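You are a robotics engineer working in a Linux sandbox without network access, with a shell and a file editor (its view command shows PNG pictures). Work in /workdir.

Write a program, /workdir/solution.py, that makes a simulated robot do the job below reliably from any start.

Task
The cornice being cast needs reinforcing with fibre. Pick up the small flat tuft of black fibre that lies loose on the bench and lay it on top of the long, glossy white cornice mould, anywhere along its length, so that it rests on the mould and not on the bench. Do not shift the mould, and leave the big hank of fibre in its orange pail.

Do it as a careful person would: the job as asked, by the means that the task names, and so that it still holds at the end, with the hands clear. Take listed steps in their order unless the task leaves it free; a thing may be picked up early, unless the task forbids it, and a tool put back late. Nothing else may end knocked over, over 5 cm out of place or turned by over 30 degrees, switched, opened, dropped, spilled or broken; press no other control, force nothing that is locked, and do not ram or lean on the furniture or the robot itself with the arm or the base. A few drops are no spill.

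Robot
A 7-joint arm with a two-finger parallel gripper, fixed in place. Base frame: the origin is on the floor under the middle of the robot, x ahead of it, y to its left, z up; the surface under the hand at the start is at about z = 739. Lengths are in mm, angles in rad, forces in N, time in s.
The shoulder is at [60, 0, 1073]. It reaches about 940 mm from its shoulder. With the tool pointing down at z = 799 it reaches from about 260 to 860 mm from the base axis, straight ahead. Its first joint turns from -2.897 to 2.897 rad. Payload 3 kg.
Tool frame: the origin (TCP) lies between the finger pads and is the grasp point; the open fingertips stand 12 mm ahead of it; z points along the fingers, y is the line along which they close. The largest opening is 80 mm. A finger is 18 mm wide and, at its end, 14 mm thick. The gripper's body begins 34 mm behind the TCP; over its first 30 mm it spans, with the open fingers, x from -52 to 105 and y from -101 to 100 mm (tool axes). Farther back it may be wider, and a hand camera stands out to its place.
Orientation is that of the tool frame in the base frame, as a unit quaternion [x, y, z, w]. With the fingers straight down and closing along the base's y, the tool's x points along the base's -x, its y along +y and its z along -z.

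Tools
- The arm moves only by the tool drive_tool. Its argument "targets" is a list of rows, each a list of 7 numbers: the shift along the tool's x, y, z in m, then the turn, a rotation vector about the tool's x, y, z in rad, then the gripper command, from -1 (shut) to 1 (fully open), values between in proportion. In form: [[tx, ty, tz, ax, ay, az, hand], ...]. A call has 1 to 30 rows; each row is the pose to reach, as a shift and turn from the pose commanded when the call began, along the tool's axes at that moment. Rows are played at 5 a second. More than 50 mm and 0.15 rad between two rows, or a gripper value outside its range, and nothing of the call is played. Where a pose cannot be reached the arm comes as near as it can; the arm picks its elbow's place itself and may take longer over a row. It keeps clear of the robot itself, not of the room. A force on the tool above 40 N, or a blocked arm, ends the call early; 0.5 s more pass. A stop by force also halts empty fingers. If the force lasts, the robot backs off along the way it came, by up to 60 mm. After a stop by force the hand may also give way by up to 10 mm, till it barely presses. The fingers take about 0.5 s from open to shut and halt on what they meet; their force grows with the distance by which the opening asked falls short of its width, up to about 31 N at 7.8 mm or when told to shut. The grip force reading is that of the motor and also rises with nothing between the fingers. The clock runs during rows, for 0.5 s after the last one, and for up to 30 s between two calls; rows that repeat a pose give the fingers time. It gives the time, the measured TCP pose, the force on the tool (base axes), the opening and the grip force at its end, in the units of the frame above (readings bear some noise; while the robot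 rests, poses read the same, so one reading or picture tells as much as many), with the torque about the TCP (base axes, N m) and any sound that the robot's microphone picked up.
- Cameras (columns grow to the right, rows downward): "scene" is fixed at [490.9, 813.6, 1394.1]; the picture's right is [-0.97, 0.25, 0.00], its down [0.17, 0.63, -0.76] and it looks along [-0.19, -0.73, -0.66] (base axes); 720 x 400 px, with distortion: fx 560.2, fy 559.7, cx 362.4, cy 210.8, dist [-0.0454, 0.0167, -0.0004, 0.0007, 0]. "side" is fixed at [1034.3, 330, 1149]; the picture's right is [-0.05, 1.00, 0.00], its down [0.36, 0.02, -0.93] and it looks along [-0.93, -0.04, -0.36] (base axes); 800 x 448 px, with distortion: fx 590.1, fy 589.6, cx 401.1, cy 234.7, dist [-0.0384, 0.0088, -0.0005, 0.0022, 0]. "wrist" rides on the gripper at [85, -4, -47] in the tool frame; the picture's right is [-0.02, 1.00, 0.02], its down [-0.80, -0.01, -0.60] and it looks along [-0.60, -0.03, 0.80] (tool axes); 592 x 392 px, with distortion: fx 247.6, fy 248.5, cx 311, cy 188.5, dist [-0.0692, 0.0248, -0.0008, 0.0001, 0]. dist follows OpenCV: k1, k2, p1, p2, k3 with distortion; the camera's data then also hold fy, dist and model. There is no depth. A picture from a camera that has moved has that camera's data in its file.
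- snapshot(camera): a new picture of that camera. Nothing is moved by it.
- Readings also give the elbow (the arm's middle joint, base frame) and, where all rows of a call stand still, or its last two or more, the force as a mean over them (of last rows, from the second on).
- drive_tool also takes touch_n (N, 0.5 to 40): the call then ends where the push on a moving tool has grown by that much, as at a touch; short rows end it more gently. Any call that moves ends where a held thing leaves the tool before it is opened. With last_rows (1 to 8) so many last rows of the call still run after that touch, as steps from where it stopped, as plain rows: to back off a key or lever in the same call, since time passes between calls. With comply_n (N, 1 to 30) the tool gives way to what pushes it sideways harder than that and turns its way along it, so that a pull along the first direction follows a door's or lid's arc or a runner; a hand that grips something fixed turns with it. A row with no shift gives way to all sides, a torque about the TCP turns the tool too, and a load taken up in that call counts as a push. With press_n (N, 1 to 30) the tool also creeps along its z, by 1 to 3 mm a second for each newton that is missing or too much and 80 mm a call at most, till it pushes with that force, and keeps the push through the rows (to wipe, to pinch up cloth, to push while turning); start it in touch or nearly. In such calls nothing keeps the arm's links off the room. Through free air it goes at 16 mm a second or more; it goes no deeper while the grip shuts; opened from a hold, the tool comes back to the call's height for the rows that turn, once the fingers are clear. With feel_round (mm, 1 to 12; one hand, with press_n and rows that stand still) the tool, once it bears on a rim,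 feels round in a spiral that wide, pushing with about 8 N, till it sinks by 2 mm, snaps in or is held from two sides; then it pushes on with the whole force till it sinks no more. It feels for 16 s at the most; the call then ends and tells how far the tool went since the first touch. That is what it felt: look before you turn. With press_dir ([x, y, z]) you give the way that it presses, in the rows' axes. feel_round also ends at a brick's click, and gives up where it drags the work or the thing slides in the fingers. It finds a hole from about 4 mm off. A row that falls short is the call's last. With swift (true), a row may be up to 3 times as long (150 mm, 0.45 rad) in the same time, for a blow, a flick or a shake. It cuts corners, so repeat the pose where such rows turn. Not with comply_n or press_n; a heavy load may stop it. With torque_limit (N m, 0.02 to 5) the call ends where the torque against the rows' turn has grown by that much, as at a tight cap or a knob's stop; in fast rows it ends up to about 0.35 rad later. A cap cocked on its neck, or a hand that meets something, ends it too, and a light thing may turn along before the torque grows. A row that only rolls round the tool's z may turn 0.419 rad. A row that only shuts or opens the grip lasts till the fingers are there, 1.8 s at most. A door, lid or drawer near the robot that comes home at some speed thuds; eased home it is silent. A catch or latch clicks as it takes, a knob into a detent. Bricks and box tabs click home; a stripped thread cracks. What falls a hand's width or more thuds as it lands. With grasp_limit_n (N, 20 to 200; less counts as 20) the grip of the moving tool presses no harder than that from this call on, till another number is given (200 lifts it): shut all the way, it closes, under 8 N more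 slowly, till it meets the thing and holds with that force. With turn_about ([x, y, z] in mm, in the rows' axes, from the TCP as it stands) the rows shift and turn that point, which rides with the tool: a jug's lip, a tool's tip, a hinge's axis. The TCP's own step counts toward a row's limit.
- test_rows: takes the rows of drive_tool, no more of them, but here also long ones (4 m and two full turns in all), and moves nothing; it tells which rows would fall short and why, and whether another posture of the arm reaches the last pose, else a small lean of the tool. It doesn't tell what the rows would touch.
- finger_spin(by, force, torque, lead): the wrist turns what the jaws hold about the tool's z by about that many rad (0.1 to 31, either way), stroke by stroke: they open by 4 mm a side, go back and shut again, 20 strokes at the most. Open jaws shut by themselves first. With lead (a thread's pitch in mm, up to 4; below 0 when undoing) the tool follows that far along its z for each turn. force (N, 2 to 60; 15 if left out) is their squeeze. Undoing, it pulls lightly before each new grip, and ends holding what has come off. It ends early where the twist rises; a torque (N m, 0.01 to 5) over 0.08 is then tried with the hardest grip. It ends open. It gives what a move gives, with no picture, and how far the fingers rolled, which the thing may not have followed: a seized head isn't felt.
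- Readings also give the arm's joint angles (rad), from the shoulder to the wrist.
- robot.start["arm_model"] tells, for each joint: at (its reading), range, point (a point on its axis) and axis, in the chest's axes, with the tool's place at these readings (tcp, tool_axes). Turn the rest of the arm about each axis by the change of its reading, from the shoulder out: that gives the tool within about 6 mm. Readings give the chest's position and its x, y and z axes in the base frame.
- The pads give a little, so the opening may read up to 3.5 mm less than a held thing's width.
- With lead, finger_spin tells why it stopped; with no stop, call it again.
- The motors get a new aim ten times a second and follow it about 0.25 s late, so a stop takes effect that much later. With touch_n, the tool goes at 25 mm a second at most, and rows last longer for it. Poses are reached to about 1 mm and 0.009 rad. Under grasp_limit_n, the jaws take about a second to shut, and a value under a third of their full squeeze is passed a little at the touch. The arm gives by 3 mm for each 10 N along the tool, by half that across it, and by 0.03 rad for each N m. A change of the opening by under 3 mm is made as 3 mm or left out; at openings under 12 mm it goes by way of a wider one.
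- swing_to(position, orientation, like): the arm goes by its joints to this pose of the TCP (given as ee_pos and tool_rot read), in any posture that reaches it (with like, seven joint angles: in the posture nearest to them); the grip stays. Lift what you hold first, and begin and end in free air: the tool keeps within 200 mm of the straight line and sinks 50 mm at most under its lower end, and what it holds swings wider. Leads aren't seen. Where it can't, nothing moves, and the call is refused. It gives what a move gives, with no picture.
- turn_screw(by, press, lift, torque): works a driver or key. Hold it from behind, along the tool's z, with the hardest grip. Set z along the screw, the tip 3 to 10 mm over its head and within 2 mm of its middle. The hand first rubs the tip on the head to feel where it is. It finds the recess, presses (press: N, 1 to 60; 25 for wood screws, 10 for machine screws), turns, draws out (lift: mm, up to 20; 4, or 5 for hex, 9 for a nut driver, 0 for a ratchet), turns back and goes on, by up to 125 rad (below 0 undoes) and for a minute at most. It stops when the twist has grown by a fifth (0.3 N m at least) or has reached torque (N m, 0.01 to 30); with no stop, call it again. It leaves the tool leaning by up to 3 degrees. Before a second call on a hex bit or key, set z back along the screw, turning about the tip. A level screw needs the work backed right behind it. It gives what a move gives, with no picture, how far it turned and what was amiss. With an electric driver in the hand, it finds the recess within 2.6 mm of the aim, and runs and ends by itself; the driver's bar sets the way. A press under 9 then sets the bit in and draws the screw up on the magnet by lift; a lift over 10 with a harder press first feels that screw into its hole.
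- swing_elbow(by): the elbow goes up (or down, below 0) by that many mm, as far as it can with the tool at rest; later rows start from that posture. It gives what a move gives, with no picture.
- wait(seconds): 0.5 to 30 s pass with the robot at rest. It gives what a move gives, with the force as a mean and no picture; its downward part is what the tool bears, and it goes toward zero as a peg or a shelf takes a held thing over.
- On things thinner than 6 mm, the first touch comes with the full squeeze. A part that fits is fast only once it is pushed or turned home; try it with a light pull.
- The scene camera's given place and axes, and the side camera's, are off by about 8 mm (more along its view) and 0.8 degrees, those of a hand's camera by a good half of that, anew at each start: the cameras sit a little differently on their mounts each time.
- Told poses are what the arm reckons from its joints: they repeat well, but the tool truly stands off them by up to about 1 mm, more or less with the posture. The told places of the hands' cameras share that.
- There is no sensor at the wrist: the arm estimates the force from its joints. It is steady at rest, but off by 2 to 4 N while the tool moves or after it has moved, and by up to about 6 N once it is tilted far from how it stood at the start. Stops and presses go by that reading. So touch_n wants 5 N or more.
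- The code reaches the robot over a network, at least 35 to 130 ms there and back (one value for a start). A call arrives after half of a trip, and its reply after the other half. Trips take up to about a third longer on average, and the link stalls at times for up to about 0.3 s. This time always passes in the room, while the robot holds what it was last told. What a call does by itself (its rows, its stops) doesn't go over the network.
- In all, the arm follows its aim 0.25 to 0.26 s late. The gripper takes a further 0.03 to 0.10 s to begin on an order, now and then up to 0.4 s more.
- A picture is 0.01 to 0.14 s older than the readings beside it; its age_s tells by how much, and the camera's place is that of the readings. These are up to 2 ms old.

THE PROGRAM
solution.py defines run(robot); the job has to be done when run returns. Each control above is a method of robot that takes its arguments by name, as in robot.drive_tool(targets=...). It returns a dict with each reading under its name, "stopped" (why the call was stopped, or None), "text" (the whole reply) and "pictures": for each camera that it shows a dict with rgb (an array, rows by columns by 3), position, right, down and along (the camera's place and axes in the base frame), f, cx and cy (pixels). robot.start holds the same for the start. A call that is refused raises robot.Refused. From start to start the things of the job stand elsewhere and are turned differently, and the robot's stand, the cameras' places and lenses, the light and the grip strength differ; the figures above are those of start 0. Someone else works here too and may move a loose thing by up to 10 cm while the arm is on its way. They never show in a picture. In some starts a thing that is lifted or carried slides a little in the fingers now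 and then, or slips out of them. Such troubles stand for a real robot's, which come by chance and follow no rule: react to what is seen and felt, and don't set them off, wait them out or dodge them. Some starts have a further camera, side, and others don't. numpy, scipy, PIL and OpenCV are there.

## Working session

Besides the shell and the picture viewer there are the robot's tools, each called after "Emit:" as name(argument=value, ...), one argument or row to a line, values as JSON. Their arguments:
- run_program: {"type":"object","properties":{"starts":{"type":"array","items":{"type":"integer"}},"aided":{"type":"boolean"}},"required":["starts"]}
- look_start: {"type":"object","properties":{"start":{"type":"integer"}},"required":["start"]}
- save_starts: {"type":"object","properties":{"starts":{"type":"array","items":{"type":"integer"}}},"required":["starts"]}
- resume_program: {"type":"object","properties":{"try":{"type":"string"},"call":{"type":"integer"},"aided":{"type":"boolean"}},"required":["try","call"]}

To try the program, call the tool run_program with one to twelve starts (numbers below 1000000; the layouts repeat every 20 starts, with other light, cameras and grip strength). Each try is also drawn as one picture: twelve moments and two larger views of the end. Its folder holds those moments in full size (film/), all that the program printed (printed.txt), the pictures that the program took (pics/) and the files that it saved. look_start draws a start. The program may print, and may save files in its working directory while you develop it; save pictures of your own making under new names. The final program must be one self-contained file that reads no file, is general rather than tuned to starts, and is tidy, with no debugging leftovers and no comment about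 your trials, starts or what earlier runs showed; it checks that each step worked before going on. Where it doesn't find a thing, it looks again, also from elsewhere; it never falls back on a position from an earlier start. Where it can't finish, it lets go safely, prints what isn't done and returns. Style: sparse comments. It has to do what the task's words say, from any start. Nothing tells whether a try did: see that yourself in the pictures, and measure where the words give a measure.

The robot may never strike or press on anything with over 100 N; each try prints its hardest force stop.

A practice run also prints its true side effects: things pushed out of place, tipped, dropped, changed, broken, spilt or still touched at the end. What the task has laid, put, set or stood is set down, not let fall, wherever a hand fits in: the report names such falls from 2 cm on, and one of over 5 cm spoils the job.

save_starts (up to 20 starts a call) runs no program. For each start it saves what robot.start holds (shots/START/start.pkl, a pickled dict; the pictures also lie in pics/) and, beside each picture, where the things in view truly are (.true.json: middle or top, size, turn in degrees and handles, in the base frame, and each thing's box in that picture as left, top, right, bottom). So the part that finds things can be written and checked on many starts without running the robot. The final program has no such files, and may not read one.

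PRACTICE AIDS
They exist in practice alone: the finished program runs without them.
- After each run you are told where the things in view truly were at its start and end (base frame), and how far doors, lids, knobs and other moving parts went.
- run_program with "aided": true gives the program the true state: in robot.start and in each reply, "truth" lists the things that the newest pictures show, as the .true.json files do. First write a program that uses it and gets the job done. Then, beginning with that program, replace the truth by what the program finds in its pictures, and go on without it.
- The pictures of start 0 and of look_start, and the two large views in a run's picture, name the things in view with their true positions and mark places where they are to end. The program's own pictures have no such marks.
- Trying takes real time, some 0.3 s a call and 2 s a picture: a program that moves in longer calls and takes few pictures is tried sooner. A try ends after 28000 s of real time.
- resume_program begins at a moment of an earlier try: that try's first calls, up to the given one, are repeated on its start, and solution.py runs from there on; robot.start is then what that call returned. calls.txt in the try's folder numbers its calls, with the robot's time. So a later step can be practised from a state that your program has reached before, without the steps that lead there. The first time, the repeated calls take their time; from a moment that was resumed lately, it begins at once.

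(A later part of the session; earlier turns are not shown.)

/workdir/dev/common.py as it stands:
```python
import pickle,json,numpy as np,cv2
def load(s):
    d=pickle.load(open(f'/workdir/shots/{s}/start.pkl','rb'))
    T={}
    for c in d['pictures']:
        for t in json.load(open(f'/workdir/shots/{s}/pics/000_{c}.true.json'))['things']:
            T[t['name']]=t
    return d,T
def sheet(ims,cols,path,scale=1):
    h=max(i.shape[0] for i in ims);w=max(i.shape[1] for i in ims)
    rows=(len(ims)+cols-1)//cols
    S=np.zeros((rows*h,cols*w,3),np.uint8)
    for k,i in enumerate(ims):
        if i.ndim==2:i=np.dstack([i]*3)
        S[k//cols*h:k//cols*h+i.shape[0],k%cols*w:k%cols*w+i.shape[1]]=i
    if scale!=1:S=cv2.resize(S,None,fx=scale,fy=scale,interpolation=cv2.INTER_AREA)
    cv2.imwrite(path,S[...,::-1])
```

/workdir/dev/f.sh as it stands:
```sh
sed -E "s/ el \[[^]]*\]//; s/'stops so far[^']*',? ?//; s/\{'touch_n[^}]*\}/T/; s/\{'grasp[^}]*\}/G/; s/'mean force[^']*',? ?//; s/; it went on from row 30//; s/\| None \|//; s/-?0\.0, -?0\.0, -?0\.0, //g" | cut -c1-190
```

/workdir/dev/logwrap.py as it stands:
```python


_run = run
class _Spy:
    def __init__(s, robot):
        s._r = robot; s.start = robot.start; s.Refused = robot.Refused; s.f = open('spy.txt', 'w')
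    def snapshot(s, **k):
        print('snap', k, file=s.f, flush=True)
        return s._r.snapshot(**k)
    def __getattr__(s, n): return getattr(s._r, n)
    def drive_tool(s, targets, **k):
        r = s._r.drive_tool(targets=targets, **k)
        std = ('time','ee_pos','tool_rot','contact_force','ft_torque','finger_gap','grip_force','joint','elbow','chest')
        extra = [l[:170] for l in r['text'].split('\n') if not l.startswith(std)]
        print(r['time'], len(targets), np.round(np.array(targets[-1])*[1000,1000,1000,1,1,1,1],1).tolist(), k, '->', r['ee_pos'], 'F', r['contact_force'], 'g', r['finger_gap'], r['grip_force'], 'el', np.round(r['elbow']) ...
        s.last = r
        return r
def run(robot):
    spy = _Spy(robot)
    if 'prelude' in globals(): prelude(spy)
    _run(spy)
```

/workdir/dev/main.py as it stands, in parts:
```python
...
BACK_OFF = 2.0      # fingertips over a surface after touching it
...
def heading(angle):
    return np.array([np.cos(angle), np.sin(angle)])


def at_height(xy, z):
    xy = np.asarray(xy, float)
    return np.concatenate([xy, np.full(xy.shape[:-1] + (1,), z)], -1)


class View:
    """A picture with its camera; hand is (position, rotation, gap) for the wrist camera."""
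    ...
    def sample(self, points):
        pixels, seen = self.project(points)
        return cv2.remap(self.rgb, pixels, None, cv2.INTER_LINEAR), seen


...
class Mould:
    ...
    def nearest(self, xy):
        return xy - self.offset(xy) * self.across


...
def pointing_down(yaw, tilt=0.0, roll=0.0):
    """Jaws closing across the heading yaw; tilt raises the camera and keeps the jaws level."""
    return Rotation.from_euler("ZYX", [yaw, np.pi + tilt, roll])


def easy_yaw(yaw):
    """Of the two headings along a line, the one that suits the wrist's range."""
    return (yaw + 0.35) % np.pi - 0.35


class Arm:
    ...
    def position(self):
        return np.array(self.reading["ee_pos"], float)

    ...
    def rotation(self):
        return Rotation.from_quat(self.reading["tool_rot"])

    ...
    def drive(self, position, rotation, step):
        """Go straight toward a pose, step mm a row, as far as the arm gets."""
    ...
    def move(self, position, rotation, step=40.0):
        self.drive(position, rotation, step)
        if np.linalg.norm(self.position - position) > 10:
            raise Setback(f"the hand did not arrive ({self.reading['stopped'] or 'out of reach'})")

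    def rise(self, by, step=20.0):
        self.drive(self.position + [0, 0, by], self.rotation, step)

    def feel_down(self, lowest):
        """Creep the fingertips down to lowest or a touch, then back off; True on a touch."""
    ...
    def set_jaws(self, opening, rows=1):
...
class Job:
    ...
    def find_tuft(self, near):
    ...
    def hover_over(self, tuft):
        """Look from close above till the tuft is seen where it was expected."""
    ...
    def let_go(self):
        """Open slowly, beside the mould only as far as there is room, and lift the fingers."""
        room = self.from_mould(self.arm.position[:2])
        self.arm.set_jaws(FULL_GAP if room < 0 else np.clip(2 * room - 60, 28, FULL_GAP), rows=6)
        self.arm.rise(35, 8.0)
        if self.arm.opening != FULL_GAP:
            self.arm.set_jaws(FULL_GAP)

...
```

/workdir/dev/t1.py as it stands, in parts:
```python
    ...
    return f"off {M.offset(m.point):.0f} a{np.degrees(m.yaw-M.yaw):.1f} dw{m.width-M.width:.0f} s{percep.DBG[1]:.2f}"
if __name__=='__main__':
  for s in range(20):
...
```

```bash
cd /workdir && ls runs/016_start26/pics | grep png | tr '\n' ' '; echo; ls runs/016_start38/pics | grep png | head -40| tr '\n' ' '; echo; sed -n '/## run near2/,$p' runs/016_start38/spy.txt | sh dev/f.sh | head -75; echo; sed -n '/## run near2/,/## stage near/p' runs/016_start26/spy.txt | sh dev/f.sh | head -22;  sed -n '/## run near$/,$p' runs/016_start26/spy.txt | sh dev/f.sh | head -12
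```

```text
000_scene.png 000_side.png 000_wrist.png 002_wrist.png 005_wrist.png 007_wrist.png 024_wrist.png 027_wrist.png 028_wrist.png 030_wrist.png 032_wrist.png 035_wrist.png 057_wrist.png 060_wrist.png 062_wrist.png 064_wrist.png 083_wrist.png 084_wrist.png 085_wrist.png 087_wrist.png 089_wrist.png 091_wrist.png 115_wrist.png 118_wrist.png 119_scene.png 121_wrist.png 122_wrist.png 124_wrist.png 126_wrist.png 129_wrist.png 130_scene.png 132_wrist.png 134_wrist.png 136_wrist.png 138_wrist.png 141_wrist.png 142_scene.png 144_wrist.png 146_wrist.png 148_wrist.png 150_wrist.png 154_wrist.png 155_scene.png 157_wrist.png 159_wrist.png 161_wrist.png 163_wrist.png 167_wrist.png 168_scene.png 170_wrist.png 172_wrist.png 174_wrist.png 176_wrist.png 178_wrist.png 179_scene.png 181_wrist.png 183_wrist.png 185_wrist.png 187_wrist.png 189_wrist.png 190_scene.png 192_wrist.png 194_wrist.png 196_wrist.png 198_wrist.png 200_wrist.png 201_scene.png 203_wrist.png 205_wrist.png 207_wrist.png 209_wrist.png 210_wrist.png 211_wrist.png 213_wrist.png 215_wrist.png 218_wrist.png 220_wrist.png 222_wrist.png 224_wrist.png 226_wrist.png 228_wrist.png 230_wrist.png 233_wrist.png 235_wrist.png 237_wrist.png 239_wrist.png 241_wrist.png 243_wrist.png 245_wrist.png 
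000_scene.png 000_side.png 000_wrist.png 002_wrist.png 004_wrist.png 007_wrist.png 024_wrist.png 026_wrist.png 027_wrist.png 030_wrist.png 032_wrist.png 034_wrist.png 039_wrist.png 042_wrist.png 044_wrist.png 046_wrist.png 051_wrist.png 053_wrist.png 056_wrist.png 058_wrist.png 063_wrist.png 065_wrist.png 067_wrist.png 070_wrist.png 100_wrist.png 101_scene.png 103_wrist.png 105_wrist.png 107_wrist.png 110_wrist.png 112_wrist.png 114_wrist.png 117_wrist.png 119_wrist.png 120_scene.png 122_wrist.png 124_wrist.png 126_wrist.png 129_wrist.png 131_wrist.png 
## run near2
40.9 2 [-55.6, 0.0, -6.5, 0.0, 0.1, 0.0, 1.0] {} -> [484.7, 26.3, 1087.2] F [-2.2, -0.7, -1.2] g 79.6 0.0  []
snap {'camera': 'wrist'}
snap {'camera': 'wrist'}
42.8 4 [-114.1, -82.1, -54.9, 1.0] {} -> [611.5, -55.8, 1088.0] F [-2.6, 0.9, 0.1] g 79.6 0.1  []
snap {'camera': 'wrist'}
45.6 10 [247.8, -6.9, 261.4, 0.5, 0.1, -0.9, 1.0] {} -> [275.3, -61.6, 958.5] F [-0.5, -0.1, -2.0] g 79.6 0.0  []
snap {'camera': 'wrist'}
46.7 2 [-41.7, -5.1, 55.2, 1.0] {} -> [279.8, -57.0, 889.1] F [-1.7, -0.1, -1.7] g 79.6 0.0  []
snap {'camera': 'wrist'}
48.0 3 [33.3, 4.8, -47.7, 1.0] {} -> [279.6, -57.3, 948.4] F [-1.8, -1.5, -3.5] g 79.6 0.0  []
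48.8 1 [10.5, 1.5, -15.3, 1.0] {} -> [279.5, -57.5, 967.1] F [-2.6, -0.8, -3.4] g 79.6 0.0  []
51.2 9 [32.6, -67.4, -130.2, -0.5, -0.2, 0.9, 1.0] {} -> [371.1, -57.7, 1086.7] F [-2.1, -0.5, -1.2] g 79.6 0.0  []
snap {'camera': 'wrist'}
53.1 6 [-214.7, 3.7, -106.2, 1.0] {} -> [611.0, -54.5, 1088.3] F [-2.3, -0.6, 0.3] g 79.6 0.1  []
snap {'camera': 'wrist'}
55.7 9 [245.3, -4.9, 262.9, 0.5, 0.1, -1.0, 1.0] {} -> [275.5, -60.3, 955.7] F [-1.5, -1.6, -1.1] g 79.6 0.2  []
snap {'camera': 'wrist'}
56.8 2 [-38.8, -5.1, 53.7, -0.1, 0.0, 0.0, 1.0] {} -> [280.1, -56.9, 890.0] F [-2.9, -0.6, -1.2] g 79.6 0.1  []
snap {'camera': 'wrist'}
58.1 3 [30.4, 4.9, -48.5, 1.0] {} -> [279.5, -57.6, 947.6] F [-1.1, -0.2, -4.2] g 79.6 0.1  []
58.9 1 [10.2, 1.6, -16.4, 1.0] {} -> [280.3, -57.1, 966.6] F [-1.3, -1.3, -3.6] g 79.6 0.0  []
61.1 8 [27.5, -66.5, -131.8, -0.4, -0.1, 0.9, 1.0] {} -> [370.4, -58.7, 1087.1] F [-1.1, -0.6, -0.7] g 79.6 0.1  []
snap {'camera': 'wrist'}
63.2 7 [-217.1, 3.3, -105.2, 1.0] {} -> [611.6, -55.7, 1086.8] F [-1.3, -1.0, -0.2] g 79.6 0.1  []
snap {'camera': 'wrist'}
66.0 9 [246.3, -5.7, 261.7, 0.5, 0.1, -0.9, 1.0] {} -> [275.3, -61.8, 958.5] F [-0.9, -1.2, -2.2] g 79.6 0.0  []
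snap {'camera': 'wrist'}
67.1 2 [-44.7, -2.3, 53.0, -0.1, -0.0, -0.0, 1.0] {} -> [280.5, -56.6, 889.1] F [-1.9, -1.0, -1.7] g 79.6 0.1  []
snap {'camera': 'wrist'}
68.4 3 [33.3, 4.6, -47.8, 1.0] {} -> [280.7, -56.6, 948.1] F [0.0, -1.4, -3.0] g 79.6 0.1  []
69.2 1 [10.6, 1.5, -15.5, 1.0] {} -> [280.4, -56.8, 966.6] F [-1.0, -0.3, -3.1] g 79.6 0.1  []
71.6 9 [33.5, -66.5, -130.3, -0.5, -0.2, 0.9, 1.0] {} -> [371.6, -56.7, 1087.4] F [-2.0, -2.2, -0.4] g 79.6 0.0  []
snap {'camera': 'wrist'}
73.5 6 [-215.3, 1.4, -104.0, 1.0] {} -> [609.9, -55.0, 1086.8] F [-2.3, -0.3, -0.7] g 79.6 0.1  []
snap {'camera': 'wrist'}
76.3 9 [243.5, -4.7, 262.7, 0.5, 0.1, -0.9, 1.0] {} -> [276.5, -60.2, 956.2] F [0.4, -0.1, -2.1] g 79.6 0.1  []
snap {'camera': 'wrist'}
77.4 2 [-38.1, -4.3, 54.8, -0.1, 0.1, 0.0, 1.0] {} -> [280.2, -57.6, 889.4] F [-2.7, -0.2, -1.1] g 79.6 0.1  []
snap {'camera': 'wrist'}
82.5 22 [-4.6, -0.7, 6.7, 1.0] T -> [280.0, -57.5, 881.0] F [-2.7, -0.7, -2.0] g 79.6 0.0  []
87.7 23 [-5.1, -0.8, 7.4, 1.0] T -> [279.6, -57.1, 872.2] F [-3.0, -1.3, -2.4] g 79.6 0.1  []
93.9 28 [-6.3, -1.0, 9.2, 1.0] T -> [279.7, -57.5, 861.1] F [-1.0, -0.7, -2.0] g 79.6 0.0  []
95.1 2 [0.6] G -> [279.9, -57.5, 861.1] F [-0.9, -0.8, -2.0] g 67.6 0.1  []
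97.1 7 [-0.3, -0.1, 0.5, 0.6] T -> [279.9, -57.4, 860.1] F [-0.9, -0.9, -1.5] g 67.6 0.1  []
98.5 2 [0.4] G -> [280.0, -57.4, 860.1] F [-0.9, -0.9, -1.4] g 52.8 0.3  []
100.3 6 [-0.1, -0.0, 0.2, 0.4] T -> [280.1, -57.4, 860.2] F [-1.8, -0.8, -2.4] g 52.8 0.2  []
101.5 2 [0.1] G -> [280.2, -57.4, 860.3] F [-1.9, -0.8, -2.1] g 41.5 0.8  []
103.5 7 [-0.5, -0.1, 0.7, 0.1] T -> [280.3, -57.3, 859.1] F [-1.5, -0.8, -1.5] g 41.5 1.1  []
104.7 2 [-0.2] G -> [280.3, -57.2, 859.5] F [-1.7, -0.7, -1.0] g 30.9 2.4  []
106.7 7 [-0.3, -0.0, 0.4, -0.2] T -> [280.2, -57.4, 859.1] F [-1.5, -1.1, -0.9] g 30.9 1.8  []
109.0 2 [-1.0] G -> [280.7, -57.6, 860.7] F [-1.5, -1.6, 5.0] g 3.1 28.5  []
110.2 4 [20.8, 3.3, -30.2, -1.0] {} -> [279.6, -57.7, 886.6] F [-2.4, -0.4, -3.9] g 0.0 26.6 | stopped in row 4: the held thing left the tool; the commande | ['stopped in row 4: the held thi
115.2 22 [-4.7, -0.7, 6.8, -1.0] T -> [279.2, -57.9, 877.9] F [-1.9, 0.2, -1.8] g 0.0 26.1  []
120.6 24 [-5.1, -0.8, 7.5, -1.0] T -> [279.3, -57.6, 868.7] F [-2.7, -0.1, -2.0] g 0.0 26.6  []
126.8 28 [-6.2, -1.0, 9.1, -1.0] T -> [279.9, -58.0, 858.2] F [-2.6, 0.0, -2.7] g 0.0 26.4  []
129.0 7 [1.0] G -> [279.8, -58.0, 858.2] F [-2.8, -0.1, -2.6] g 80.0 0.1  []
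130.6 5 [19.8, 3.1, -28.7, 1.0] {} -> [279.6, -57.7, 893.4] F [-0.4, 0.3, -3.1] g 80.0 0.1  []
131.8 3 [30.5, 4.8, -44.4, 1.0] {} -> [279.1, -57.4, 947.3] F [-1.7, 0.3, -3.2] g 80.0 0.1  []
132.6 1 [11.1, 1.7, -16.2, 1.0] {} -> [279.0, -57.8, 966.6] F [-1.6, 0.3, -3.1] g 80.0 0.0  []
135.0 9 [32.4, -66.5, -131.6, -0.4, -0.2, 0.9, 1.0] {} -> [370.8, -57.6, 1087.1] F [-1.9, 0.3, -0.5] g 80.0 0.1  []
snap {'camera': 'wrist'}
snap {'camera': 'scene'}
136.2 1 [0.8, 35.9, 0.4, 1.0] {} -> [369.7, -21.4, 1087.2] F [-1.1, -3.0, -0.8] g 80.0 0.1  []
snap {'camera': 'wrist'}
137.2 2 [-41.0, 21.3, -19.4, 1.0] {} -> [415.5, 0.4, 1086.5] F [-2.6, -1.6, -1.8] g 80.0 0.0  []
snap {'camera': 'wrist'}
139.8 9 [0.3, 329.6, -1.7, 1.0] {} -> [415.5, 329.6, 1087.5] F [-2.8, -1.6, -2.1] g 80.0 0.0  []
snap {'camera': 'wrist'}
143.9 17 [-2.0, -659.6, -1.2, 1.0] {} -> [415.5, -330.5, 1087.2] F [-3.4, 1.0, -0.3] g 80.0 0.0  []
snap {'camera': 'wrist'}
146.8 11 [-216.6, 330.1, -103.4, 1.0] {} -> [656.1, 0.5, 1085.6] F [-1.2, -0.7, -1.2] g 80.0 0.1  []
snap {'camera': 'wrist'}
149.1 8 [44.2, 305.6, 18.7, 1.0] {} -> [607.7, 306.3, 1088.1] F [-1.1, -2.5, -1.4] g 80.0 0.0  []
snap {'camera': 'wrist'}

## run near2
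42.6 2 [-55.8, 0.2, -5.8, -0.0, 0.2, -0.0, 1.0] {} -> [484.7, 104.4, 997.9] F [0.0, 1.3, 0.4] g 79.4 0.1  []
snap {'camera': 'wrist'}
snap {'camera': 'wrist'}
44.6 4 [-92.2, -68.2, -45.5, 1.0] {} -> [588.6, 36.8, 999.6] F [0.0, 2.0, 0.1] g 79.4 0.1  []
snap {'camera': 'wrist'}
47.2 9 [227.3, -28.7, 254.2, 0.5, 0.1, -0.9, 1.0] {} -> [272.7, 9.2, 868.3] F [0.5, 0.6, 0.0] g 79.4 0.0  []
snap {'camera': 'wrist'}
48.4 2 [-43.4, 0.0, 57.3, 0.0, -0.1, -0.0, 1.0] {} -> [274.3, 11.6, 797.5] F [-0.6, 0.6, -0.5] g 79.4 0.0  []
snap {'camera': 'wrist'}
53.5 22 [-4.0, -0.0, 7.4, 1.0] T -> [274.8, 12.6, 788.3] F [-0.6, 1.5, -0.3] g 79.4 0.0  []
58.7 23 [-4.2, -0.0, 7.9, 1.0] T -> [274.7, 12.6, 780.0] F [-0.2, 1.3, -1.1] g 79.4 0.1  []
65.3 29 [-5.5, 0.0, 10.3, 1.0] T -> [274.4, 12.0, 768.2] F [-0.6, 1.1, -1.2] g 79.4 0.0  []
69.3 2 [-1.0] G -> [274.6, 12.2, 769.5] F [-0.6, 0.8, 3.9] g 8.7 15.5  []
70.4 4 [19.0, 0.0, -35.2, -1.0] {} -> [274.7, 12.3, 799.2] F [-0.8, 0.2, -1.8] g 0.0 21.7 | stopped in row 4: the held thing left the tool; the commande | ['stopped in row 4: the held thing 
75.6 23 [-4.2, 0.0, 7.9, -1.0] T -> [274.4, 12.3, 789.9] F [0.2, 1.0, -0.3] g 0.0 22.3  []
81.2 25 [-4.6, 0.0, 8.6, -1.0] T -> [274.8, 12.8, 780.9] F [0.4, 2.2, 0.2] g 0.0 21.5  []
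87.8 30 [-5.9, 0.0, 11.1, -1.0] T -> [274.7, 12.4, 768.0] F [-0.1, 1.7, 0.0] g 0.0 21.7  []
91.0 7 [1.0] G -> [274.7, 12.4, 767.9] F [0.2, 1.7, -0.1] g 80.2 0.2  []
92.6 5 [16.5, 0.0, -30.9, 1.0] {} -> [274.6, 12.0, 802.9] F [-0.9, 1.2, -1.6] g 80.2 0.0  []
94.0 3 [26.6, -0.0, -49.9, 1.0] {} -> [274.4, 11.5, 859.6] F [0.0, 0.8, -1.8] g 80.2 0.1  []
94.8 1 [9.1, -0.0, -17.1, 1.0] {} -> [274.2, 11.4, 879.6] F [-0.4, 1.0, -1.9] g 80.2 0.0  []
## run near
209.4 2 [-55.8, 0.1, -5.7, -0.0, 0.1, -0.0, 1.0] {} -> [484.8, 104.4, 998.7] F [-0.1, 2.3, 1.1] g 79.4 0.0  []
snap {'camera': 'wrist'}
snap {'camera': 'scene'}
211.4 5 [103.1, 135.1, 49.3, 1.0] {} -> [369.8, 238.8, 999.2] F [0.5, 0.9, 0.3] g 79.4 0.1  []
snap {'camera': 'wrist'}
snap {'camera': 'wrist'}
213.8 7 [-189.4, -124.0, -91.3, 1.0] {} -> [581.1, 115.0, 998.8] F [0.1, 0.5, -0.1] g 79.4 0.1  []
snap {'camera': 'wrist'}
216.4 9 [243.7, -25.8, 262.8, 0.5, 0.0, -1.0, 1.0] {} -> [246.2, 90.5, 868.3] F [0.4, 0.2, -0.2] g 79.4 0.1  []
snap {'camera': 'wrist'}
217.4 1 [5.1, -0.0, -9.4, 1.0] {} -> [246.7, 90.4, 878.9] F [0.5, 0.2, -1.4] g 79.4 0.1  []
```

```bash
cd /workdir && cat > dev/v.py <<'E'
import sys; sys.path.insert(0,'dev')
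from common import *
L=[('26','030'),('26','032'),('26','035'),('26','057'),('26','121'),('26','126'),('38','032'),('38','034'),('38','100')]
sheet([cv2.imread(f'runs/016_start{a}/pics/{b}_wrist.png')[...,::-1] for a,b in L],3,'dev/near.png')
E
python3 dev/v.py
```

```text
(no output)
```

View /workdir/dev/near.png

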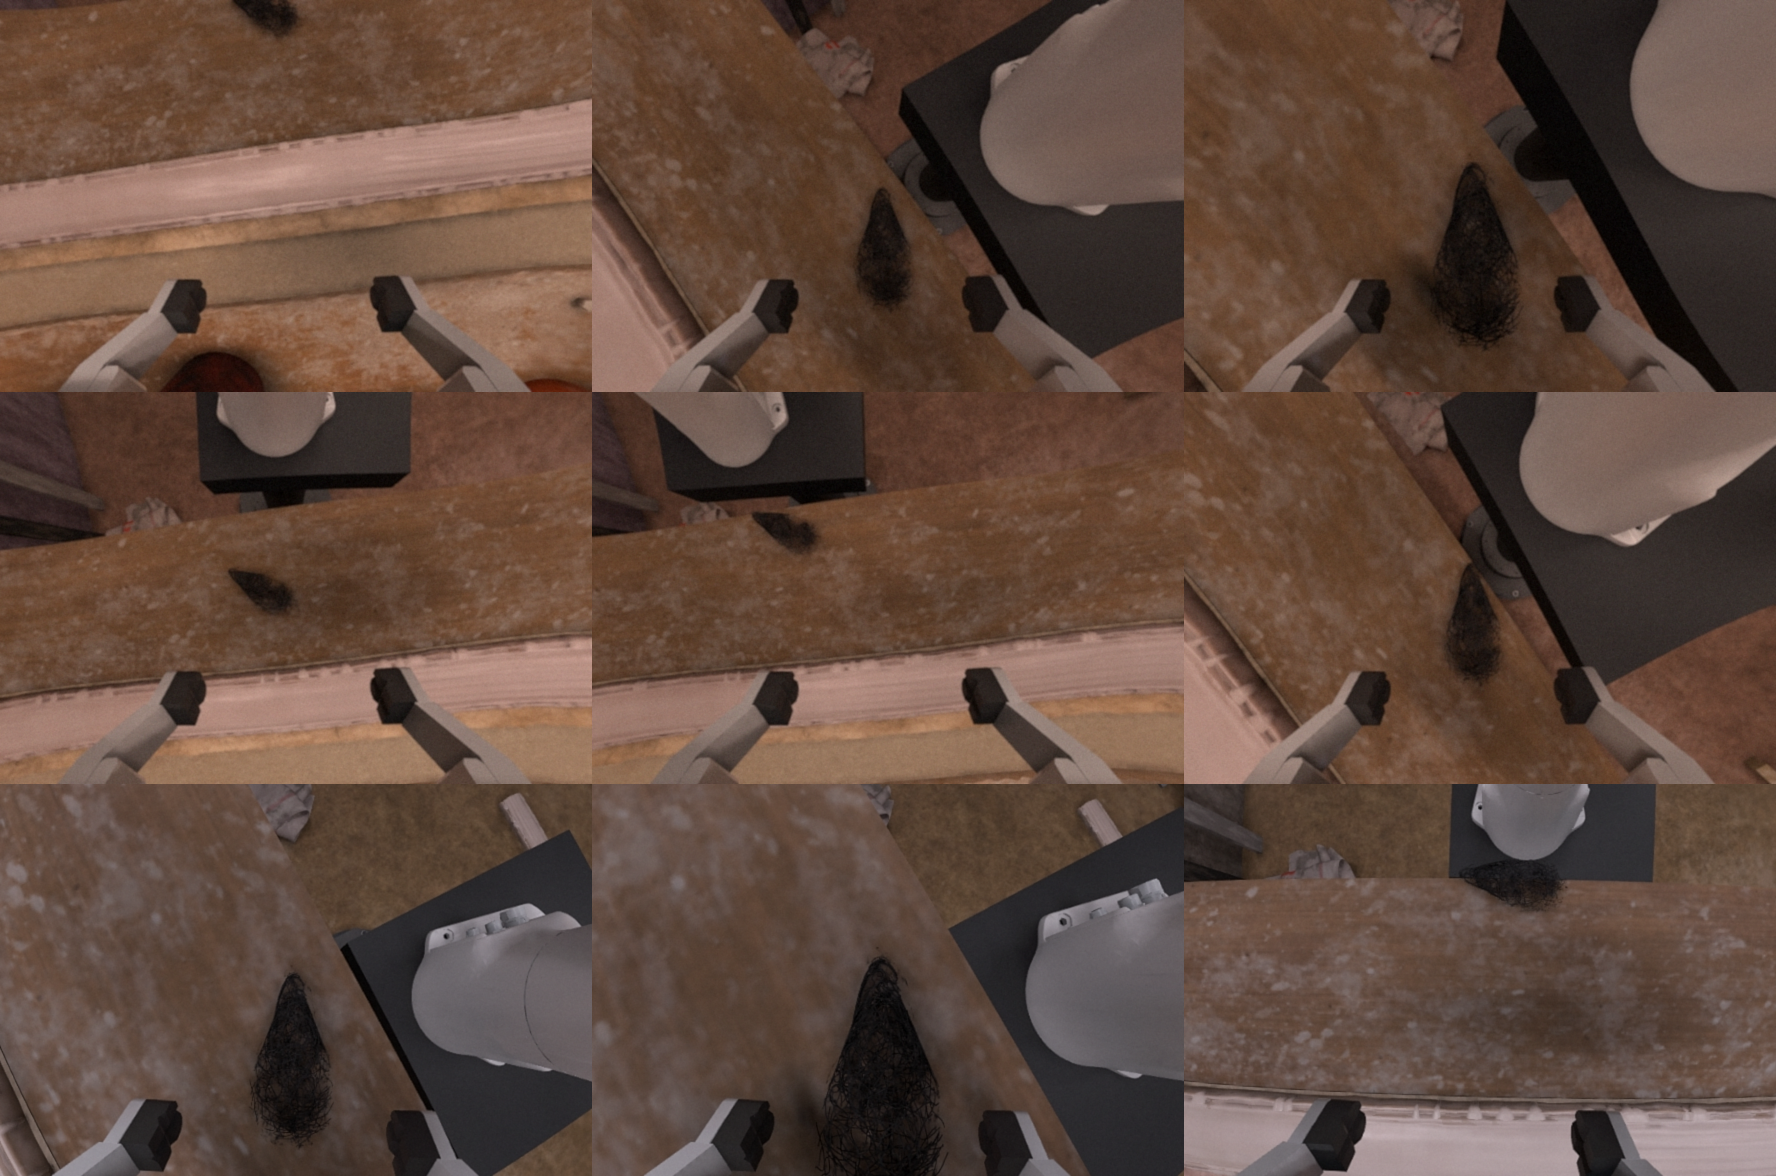

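```bash
cd /workdir && cat > dev/exp_margin.py <<'E'
def _run(robot):
    job = Job(robot); arm = job.arm
    T = {t['name'][:4]: t for t in robot.start['truth']}
    m = T['fron']; M = Mould(np.array(m['centre'][:2]), np.radians(m['yaw']+180), m['size'][1]); zb, zt = m['foot_top_z']
    c0 = np.array(T['tuft']['centre'][:2]); home = M.nearest(c0+[0,150])-M.across*170
    job.bench, job.bench_felt, job.mould, job.look_height = zb+.5, True, M, zb+250
    tuft = job.find_tuft(c0)
    for h, tilt, side in [(4,0,0),(3,0,0),(5,0,0),(6,0,0),(4,0,9),(4,0,-9),(4,.15,0),(4,.25,0),(7,0,0),(8,0,0),(4,.35,0),(10,0,0)]:
        try: tuft = job.hover_over(tuft)
        except Setback: tuft = job.hover_over(job.find_tuft(home))
        yaw = easy_yaw(tuft.yaw); xy = tuft.centre + side*heading(yaw+np.pi/2)
        arm.move(at_height(xy, zb+40), pointing_down(yaw, tilt))
        t = arm.feel_down(job.bench + h - BACK_OFF); hh = arm.tip_height - zb; f0 = arm.reading['contact_force'][2]
        arm.set_jaws(0); g = arm.gap; f = arm.reading['contact_force'][2]-f0
        arm.rise(45, 12); g2 = arm.gap
        if arm.holding:
            arm.drive(at_height(home, zb+60), pointing_down(1.3), 18); tuft.centre = home; tuft.yaw = 1.3
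        print(h, tilt, side, 'tip', round(hh,1), t, 'gap', g, 'Fz', round(f,1), '->', g2, arm.gap)
        arm.drive(at_height(arm.position[:2], zb+20), arm.rotation, 8)
        job.let_go()
    arm.rise(80)
E
cat dev/main.py dev/logwrap.py dev/exp_margin.py > solution.py
```

```text
(no output)
```

Emit:
run_program(
  starts=[20,26,28,38],
  aided=true,
)

```text
start 20: the program ran to its end; ended at 318 s after 135 calls; force stops 0; side effects: none; picture: runs/017_start20/film.png
truly, at the start (base frame, mm): tuft of black fibre middle [370.0, 176.0, 746.0]; front cornice mould middle [534.0, 367.0, 754.0], turned -87.0 degrees
truly, at the end (base frame, mm): tuft of black fibre middle [337.0, 349.0, 746.0]; front cornice mould middle [534.0, 367.0, 754.0], turned -87.0 degrees
4 0 0 tip 4.7 False gap 7.6 Fz 0.0 -> 7.6 7.6
3 0 0 tip 3.5 False gap 7.0 Fz 0.2 -> 7.0 7.0
5 0 0 tip 5.6 False gap 7.0 Fz 0.1 -> 7.0 7.0
6 0 0 tip 6.5 False gap 7.3 Fz -0.1 -> 7.3 7.3
4 0 9 tip 5.3 False gap 7.6 Fz 0.1 -> 7.6 7.6
4 0 -9 tip 5.3 False gap 6.9 Fz 0.0 -> 6.9 6.9
4 0.15 0 tip 4.6 False gap 7.0 Fz 0.0 -> 7.0 7.0
4 0.25 0 tip 3.8 False gap 6.8 Fz 0.0 -> 6.8 6.8
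7 0 0 tip 7.4 False gap 7.8 Fz 0.1 -> 7.8 7.8
8 0 0 tip 8.8 False gap 2.9 Fz 8.4 -> 0.0 0.0
4 0.35 0 tip 4.2 False gap 7.0 Fz -0.1 -> 7.0 7.0
10 0 0 tip 10.2 False gap 2.4 Fz 3.4 -> 0.8 0.8

start 26: the program ran to its end; ended at 341 s after 140 calls; force stops 0; side effects: none; picture: runs/017_start26/film.png
truly, at the start (base frame, mm): tuft of black fibre middle [351.0, 104.0, 756.0]; front cornice mould middle [509.0, 307.0, 764.0], turned -84.0 degrees
truly, at the end (base frame, mm): tuft of black fibre middle [311.0, 276.0, 756.0]; front cornice mould middle [509.0, 307.0, 764.0], turned -84.0 degrees
4 0 0 tip 4.9 False gap 6.1 Fz 0.1 -> 6.1 6.1
3 0 0 tip 4.2 False gap 5.3 Fz 0.2 -> 6.1 6.1
5 0 0 tip 5.5 False gap 6.8 Fz 0.1 -> 6.1 6.1
6 0 0 tip 6.7 False gap 6.5 Fz -0.1 -> 6.5 6.5
4 0 9 tip 4.8 False gap 6.1 Fz -0.2 -> 6.5 6.5
4 0 -9 tip 4.0 False gap 5.3 Fz -0.1 -> 6.1 6.1
4 0.15 0 tip 4.9 False gap 6.5 Fz 0.0 -> 6.5 6.5
4 0.25 0 tip 4.6 False gap 6.5 Fz 0.1 -> 6.5 6.5
7 0 0 tip 7.3 False gap 10.6 Fz 2.5 -> 0.0 0.0
8 0 0 tip 8.1 False gap 0.0 Fz 8.1 -> 0.0 0.0
4 0.35 0 tip 4.2 False gap 6.5 Fz 0.1 -> 6.5 6.5
10 0 0 tip 10.4 False gap 0.0 Fz 4.0 -> 0.0 0.0

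start 28: the program ran to its end; ended at 320 s after 135 calls; force stops 0; side effects: none; picture: runs/017_start28/film.png
truly, at the start (base frame, mm): tuft of black fibre middle [347.0, 137.0, 879.0]; front cornice mould middle [523.0, 375.0, 889.0], turned -83.0 degrees
truly, at the end (base frame, mm): tuft of black fibre middle [370.0, 299.0, 879.0]; front cornice mould middle [523.0, 375.0, 889.0], turned -83.0 degrees
4 0 0 tip 4.5 False gap 7.0 Fz 0.1 -> 6.2 6.2
3 0 0 tip 3.5 False gap 6.2 Fz -0.1 -> 6.2 6.2
5 0 0 tip 5.2 False gap 6.6 Fz -0.1 -> 6.6 6.6
6 0 0 tip 6.1 False gap 7.8 Fz -0.2 -> 7.4 7.4
4 0 9 tip 4.7 False gap 6.6 Fz 0.1 -> 6.6 6.6
4 0 -9 tip 6.4 True gap 12.5 Fz 4.5 -> 0.0 0.0
4 0.15 0 tip 4.2 False gap 7.4 Fz -0.8 -> 7.0 7.0
4 0.25 0 tip 4.5 False gap 8.2 Fz 0.1 -> 7.0 7.0
7 0 0 tip 7.6 False gap 9.4 Fz 0.0 -> 8.6 8.2
8 0 0 tip 7.8 False gap 9.8 Fz -0.2 -> 9.4 9.4
4 0.35 0 tip 4.5 False gap 8.6 Fz -0.1 -> 8.2 8.2
10 0 0 tip 10.6 False gap 0.0 Fz 8.8 -> 0.0 0.0

start 38: the program ran to its end; ended at 324 s after 135 calls; force stops 0; side effects: none; picture: runs/017_start38/film.png
truly, at the start (base frame, mm): tuft of black fibre middle [356.0, 26.0, 844.0]; front cornice mould middle [551.0, 239.0, 854.0], turned -89.0 degrees
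truly, at the end (base frame, mm): tuft of black fibre middle [388.0, 181.0, 844.0]; front cornice mould middle [551.0, 239.0, 854.0], turned -89.0 degrees
4 0 0 tip 4.7 False gap 6.6 Fz -0.4 -> 6.6 6.6
3 0 0 tip 3.0 False gap 5.2 Fz -0.1 -> 5.7 5.7
5 0 0 tip 6.0 False gap 7.0 Fz -0.1 -> 7.0 7.0
6 0 0 tip 6.5 False gap 7.9 Fz -0.2 -> 6.8 6.8
4 0 9 tip 4.5 False gap 5.8 Fz 0.1 -> 6.1 6.1
4 0 -9 tip 5.2 False gap 8.7 Fz 1.2 -> 8.5 8.5
4 0.15 0 tip 4.4 False gap 7.0 Fz -0.8 -> 7.0 7.0
4 0.25 0 tip 3.7 False gap 7.2 Fz -0.1 -> 6.3 6.3
7 0 0 tip 8.2 False gap 8.7 Fz 0.2 -> 7.8 7.9
8 0 0 tip 9.3 False gap 11.7 Fz 5.1 -> 0.0 0.0
4 0.35 0 tip 4.3 False gap 8.2 Fz 0.1 -> 6.9 7.0
10 0 0 tip 10.9 False gap 0.0 Fz 6.6 -> 0.0 0.0
```

```bash
cd /workdir && ls runs/015_start339 runs/015_start339/pics; cat runs/015_start339/pics/000_wrist.json; echo; head -c 900 runs/015_start339/calls.txt; cat runs/015_start339/pics/0*_wrist.json | tail -c 900
```

```text
runs/015_start339:
calls.txt
film
film.png
pics
printed.txt
solution.py
spy.txt

runs/015_start339/pics:
000_scene.json
000_scene.png
000_side.json
000_side.png
000_wrist.json
000_wrist.png
002_wrist.json
002_wrist.png
004_wrist.json
004_wrist.png
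005_wrist.json
005_wrist.png
008_wrist.json
008_wrist.png
025_wrist.json
025_wrist.png
027_wrist.json
027_wrist.png
047_wrist.json
047_wrist.png
{"position": [334.9, 88.1, 1119.4], "right": [0.061, 0.9981, 0.0097], "down": [0.7868, -0.0541, 0.6149], "along": [0.6143, -0.0299, -0.7886], "f": 211.8, "cx": 303.8, "cy": 207.8, "fy": 212.2, "dist": [-0.0731, 0.0184, -0.0019, 0.0003, 0], "model": "radial", "age_s": 0.127}
1 1.6 s drive_tool
2 1.7 s snapshot
3 3.0 s drive_tool
4 3.1 s snapshot
5 3.5 s snapshot
6 5.4 s drive_tool
7 5.5 s snapshot
8 8.5 s drive_tool
9 11.9 s drive_tool
10 13.5 s drive_tool
11 20.0 s drive_tool
12 26.6 s drive_tool
13 33.2 s drive_tool
14 39.0 s drive_tool
15 40.8 s drive_tool
16 42.1 s drive_tool
17 44.3 s drive_tool
18 44.4 s snapshot
19 45.6 s drive_tool
20 45.7 s snapshot
21 50.8 s drive_tool
22 56.4 s drive_tool
23 63.0 s drive_tool
24 66.7 s drive_tool
25 68.2 s drive_tool
26 71.0 s drive_tool
27 76.9 s drive_tool
28 81.1 s drive_tool
29 83.2 s drive_tool
30 84.8 s drive_tool
31 86.0 s drive_tool
32 89.0 s drive_tool
33 89.1 s snapshot
ist": [-0.0731, 0.0184, -0.0019, 0.0003, 0], "model": "radial", "age_s": 0.117}{"position": [320.3, 25.3, 1022.1], "right": [-0.8552, 0.5182, -0.0101], "down": [0.4901, 0.8147, 0.3098], "along": [0.1687, 0.26, -0.9508], "f": 211.8, "cx": 303.8, "cy": 207.8, "fy": 212.2, "dist": [-0.0731, 0.0184, -0.0019, 0.0003, 0], "model": "radial", "age_s": 0.11}{"position": [320.2, 12.3, 921.2], "right": [-0.8467, 0.5322, 0.0058], "down": [0.4245, 0.6688, 0.6104], "along": [0.3209, 0.5192, -0.7921], "f": 211.8, "cx": 303.8, "cy": 207.8, "fy": 212.2, "dist": [-0.0731, 0.0184, -0.0019, 0.0003, 0], "model": "radial", "age_s": 0.105}{"position": [539.0, 68.6, 1164.1], "right": [0.0603, 0.9981, -0.0168], "down": [0.9755, -0.0553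, 0.2129], "along": [0.2115, -0.0292, -0.9769], "f": 211.8, "cx": 303.8, "cy": 207.8, "fy": 212.2, "dist": [-0.0731, 0.0184, -0.0019, 0.0003, 0], "model": "radial", "age_s": 0.121}
```

```bash
cd /workdir && cat > dev/cal.py <<'E'
import sys,glob; sys.path.insert(0,'dev')
from common import *
from main import *
def pic(p):
    d=json.load(open(p[:-4]+'.json')); d['rgb']=cv2.imread(p)[...,::-1].copy(); return d
runs=sorted(glob.glob('runs/011_*')+glob.glob('runs/014_*')+glob.glob('runs/010_*'))
if __name__=='__main__':
  ims=[]
  for r in runs:
    s=int(r.split('start')[1]); d,T=load(s%20)
    P=sorted(glob.glob(r+'/pics/*_wrist.png'))
    p0=pic(P[0]); pos=np.array(d['ee_pos']); R=Rotation.from_quat(d['tool_rot'])
    eye=R.inv().apply(np.array(p0['position'])-pos)
    p0['rgb']=np.max([pic(p)['rgb'] for p in P[:5]],0)
    v=View(p0)
    y,z=np.meshgrid(np.arange(-70,70.1,.5),np.arange(25,-25,-.5))
    rgb,_=v.sample(pos+R.apply(np.stack([0*y,y,z],-1).reshape(-1,3)).reshape(*y.shape,3))
    im=np.clip(rgb*1.3,0,255).astype(np.uint8); im[::3,[60,220]]=(0,255,0); im[[26,50],::3]=(0,255,0)
    cv2.putText(im,str(s),(120,90),0,.5,(255,255,0)); ims.append(im)
    print(s,eye.round(1),end=' | ')
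  sheet(ims,4,'dev/cal.png',1.5)
E
python3 dev/cal.py
```

```text
140 [ -90.8 -550.   -17.4] | 141 [ 20.6 539.4 -82.2] | 30 [165.5 517.2 -77.9] | 31 [ 87.6 116.1  16. ] | 32 [  89.5 -400.9  -72.7] | 33 [  19.7 -131.6  -53.2] | 34 [ -12.8  -90.2 -120.9] | 35 [107.9 147.1  15.1] | 36 [298.4 406.9 -87.8] | 37 [ 331.3  283.  -110.2] | 38 [269.8 183.8 -75.7] | 39 [196.  461.6 -64.1] | 230 [ 135.2  250.5 -101.2] | 231 [126.6 201.  -48.6] | 232 [  25.1 -262.7 -100.3] | 233 [ 95.3  47.7 -90.9] | 234 [ -35.5  -74.5 -136.6] | 235 [  -9.6 -176.8   38.1] | 236 [117.7 343.8  -9.4] | 237 [ 136.1 -125.9  -51.4] | 238 [303.  431.4   9.4] | 239 [104.9 -47.4  17.6] | 320 [-110.1 -188.4  -72.4] | 321 [-106.9  441.4 -100.6] | 326 [ 89.5 271.2 -15.1] | 333 [118.6 123.5 -74.7] | 338 [184.6 297.5 -69.7] | 339 [ 81.2  75.9 -10.5] | 
```

View /workdir/dev/cal.png

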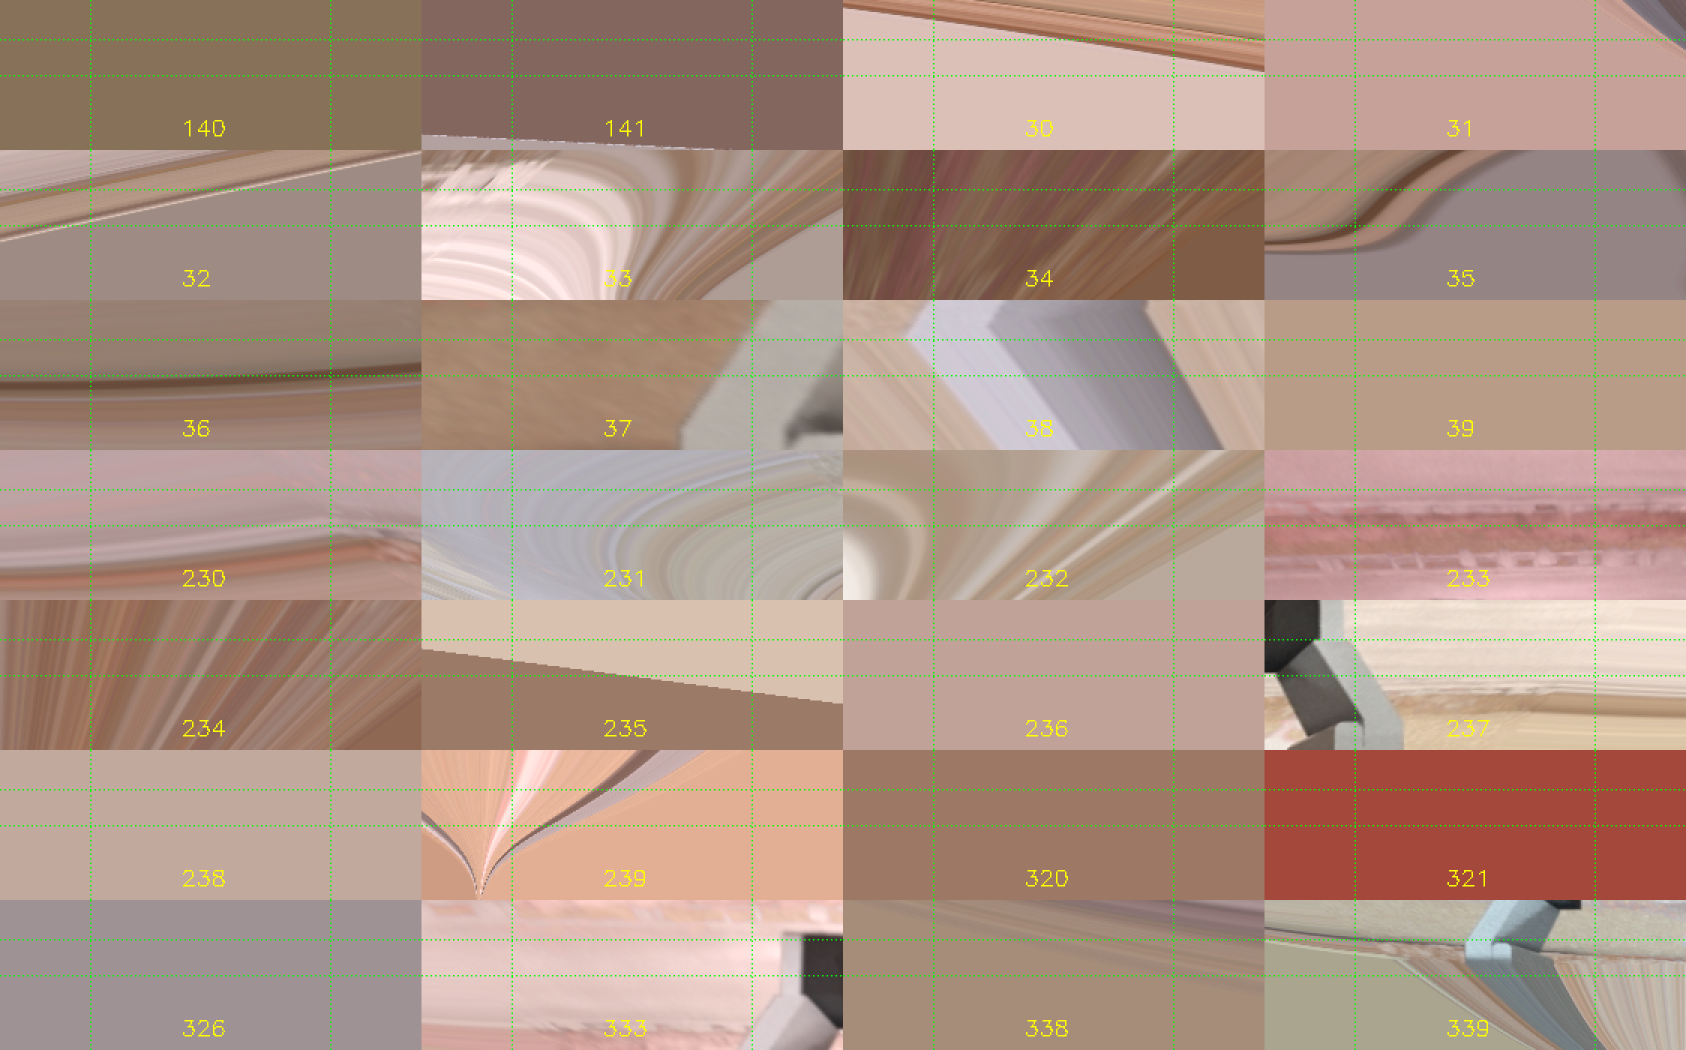

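```bash
cd /workdir && cat > dev/cal.py <<'E'
import sys,glob,re; sys.path.insert(0,'dev')
from common import *
from main import *
def pic(p):
    d=json.load(open(p[:-4]+'.json')); d['rgb']=cv2.imread(p)[...,::-1].copy(); return d
runs=sorted(glob.glob('runs/011_*')+glob.glob('runs/014_*')+glob.glob('runs/010_*'))
ax=lambda p: np.array([p[k] for k in ('right','down','along')])
def views(r):
    P=[pic(p) for p in sorted(glob.glob(r+'/pics/*_wrist.png'))][:12]
    A=ax(P[0])@Rotation.from_quat([0,1,0,0]).as_matrix()   # camera axes in tool frame
    rot=lambda p: Rotation.from_matrix(ax(p).T@A)
    pos1=np.array(eval(re.search(r'-> (\[[^]]*\])',open(r+'/spy.txt').readline()).group(1)))
    eye=rot(P[1]).inv().apply(P[1]['position']-pos1)
    return [View(p,(p['position']-rot(p).apply(eye),rot(p),80.)) for p in P], eye
if __name__=='__main__':
  ims=[]
  for r in runs:
    s=int(r.split('start')[1])
    V,eye=views(r); v=V[1]; pos,R,_=v.hand
    v.rgb=np.max([w.rgb for w in V[:5]],0)
    y,z=np.meshgrid(np.arange(-70,70.1,.5),np.arange(25,-25,-.5))
    rgb,_=v.sample(pos+R.apply(np.stack([0*y,y,z],-1).reshape(-1,3)).reshape(*y.shape,3))
    im=np.clip(rgb*1.3,0,255).astype(np.uint8); im[::3,[60,220]]=(0,255,0); im[[26,50],::3]=(0,255,0)
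    cv2.putText(im,str(s),(120,90),0,.5,(255,0,0)); ims.append(im)
    print(s,eye.round(1),end=' | ')
  sheet(ims,4,'dev/cal.png',1.4)
E
python3 dev/cal.py
```

```text
140 [ 85.2  -6.4 -42.6] | 141 [ 88.7  -2.  -46.6] | 30 [ 87.5  -2.1 -48.4] | 31 [ 89.6   3.5 -46.5] | 32 [ 91.1   5.2 -47.3] | 33 [ 90.6  -1.7 -45.1] | 34 [ 94.4   1.9 -46.2] | 35 [ 91.8   2.5 -49.3] | 36 [ 91.    1.4 -48.6] | 37 [ 85.8  -5.9 -44.9] | 38 [ 93.2   4.4 -43.6] | 39 [ 87.3   6.4 -43.5] | 230 [ 88.1  -7.2 -47.1] | 231 [ 85.9   3.5 -46.5] | 232 [ 89.5  -3.1 -45.6] | 233 [ 87.7  -2.8 -45.1] | 234 [ 93.3   4.6 -50.3] | 235 [ 87.8  -3.  -49. ] | 236 [ 90.7  -2.6 -47.6] | 237 [ 92.9   4.1 -45.8] | 238 [ 92.   -5.4 -49.4] | 239 [ 91.2   3.4 -47.6] | 320 [ 93.    2.5 -45.9] | 321 [ 94.1   0.4 -48.5] | 326 [ 93.1  -0.8 -44.3] | 333 [ 93.3   1.6 -49.1] | 338 [ 86.9  -3.6 -43.9] | 339 [ 88.6  -1.5 -46.4] | 
```

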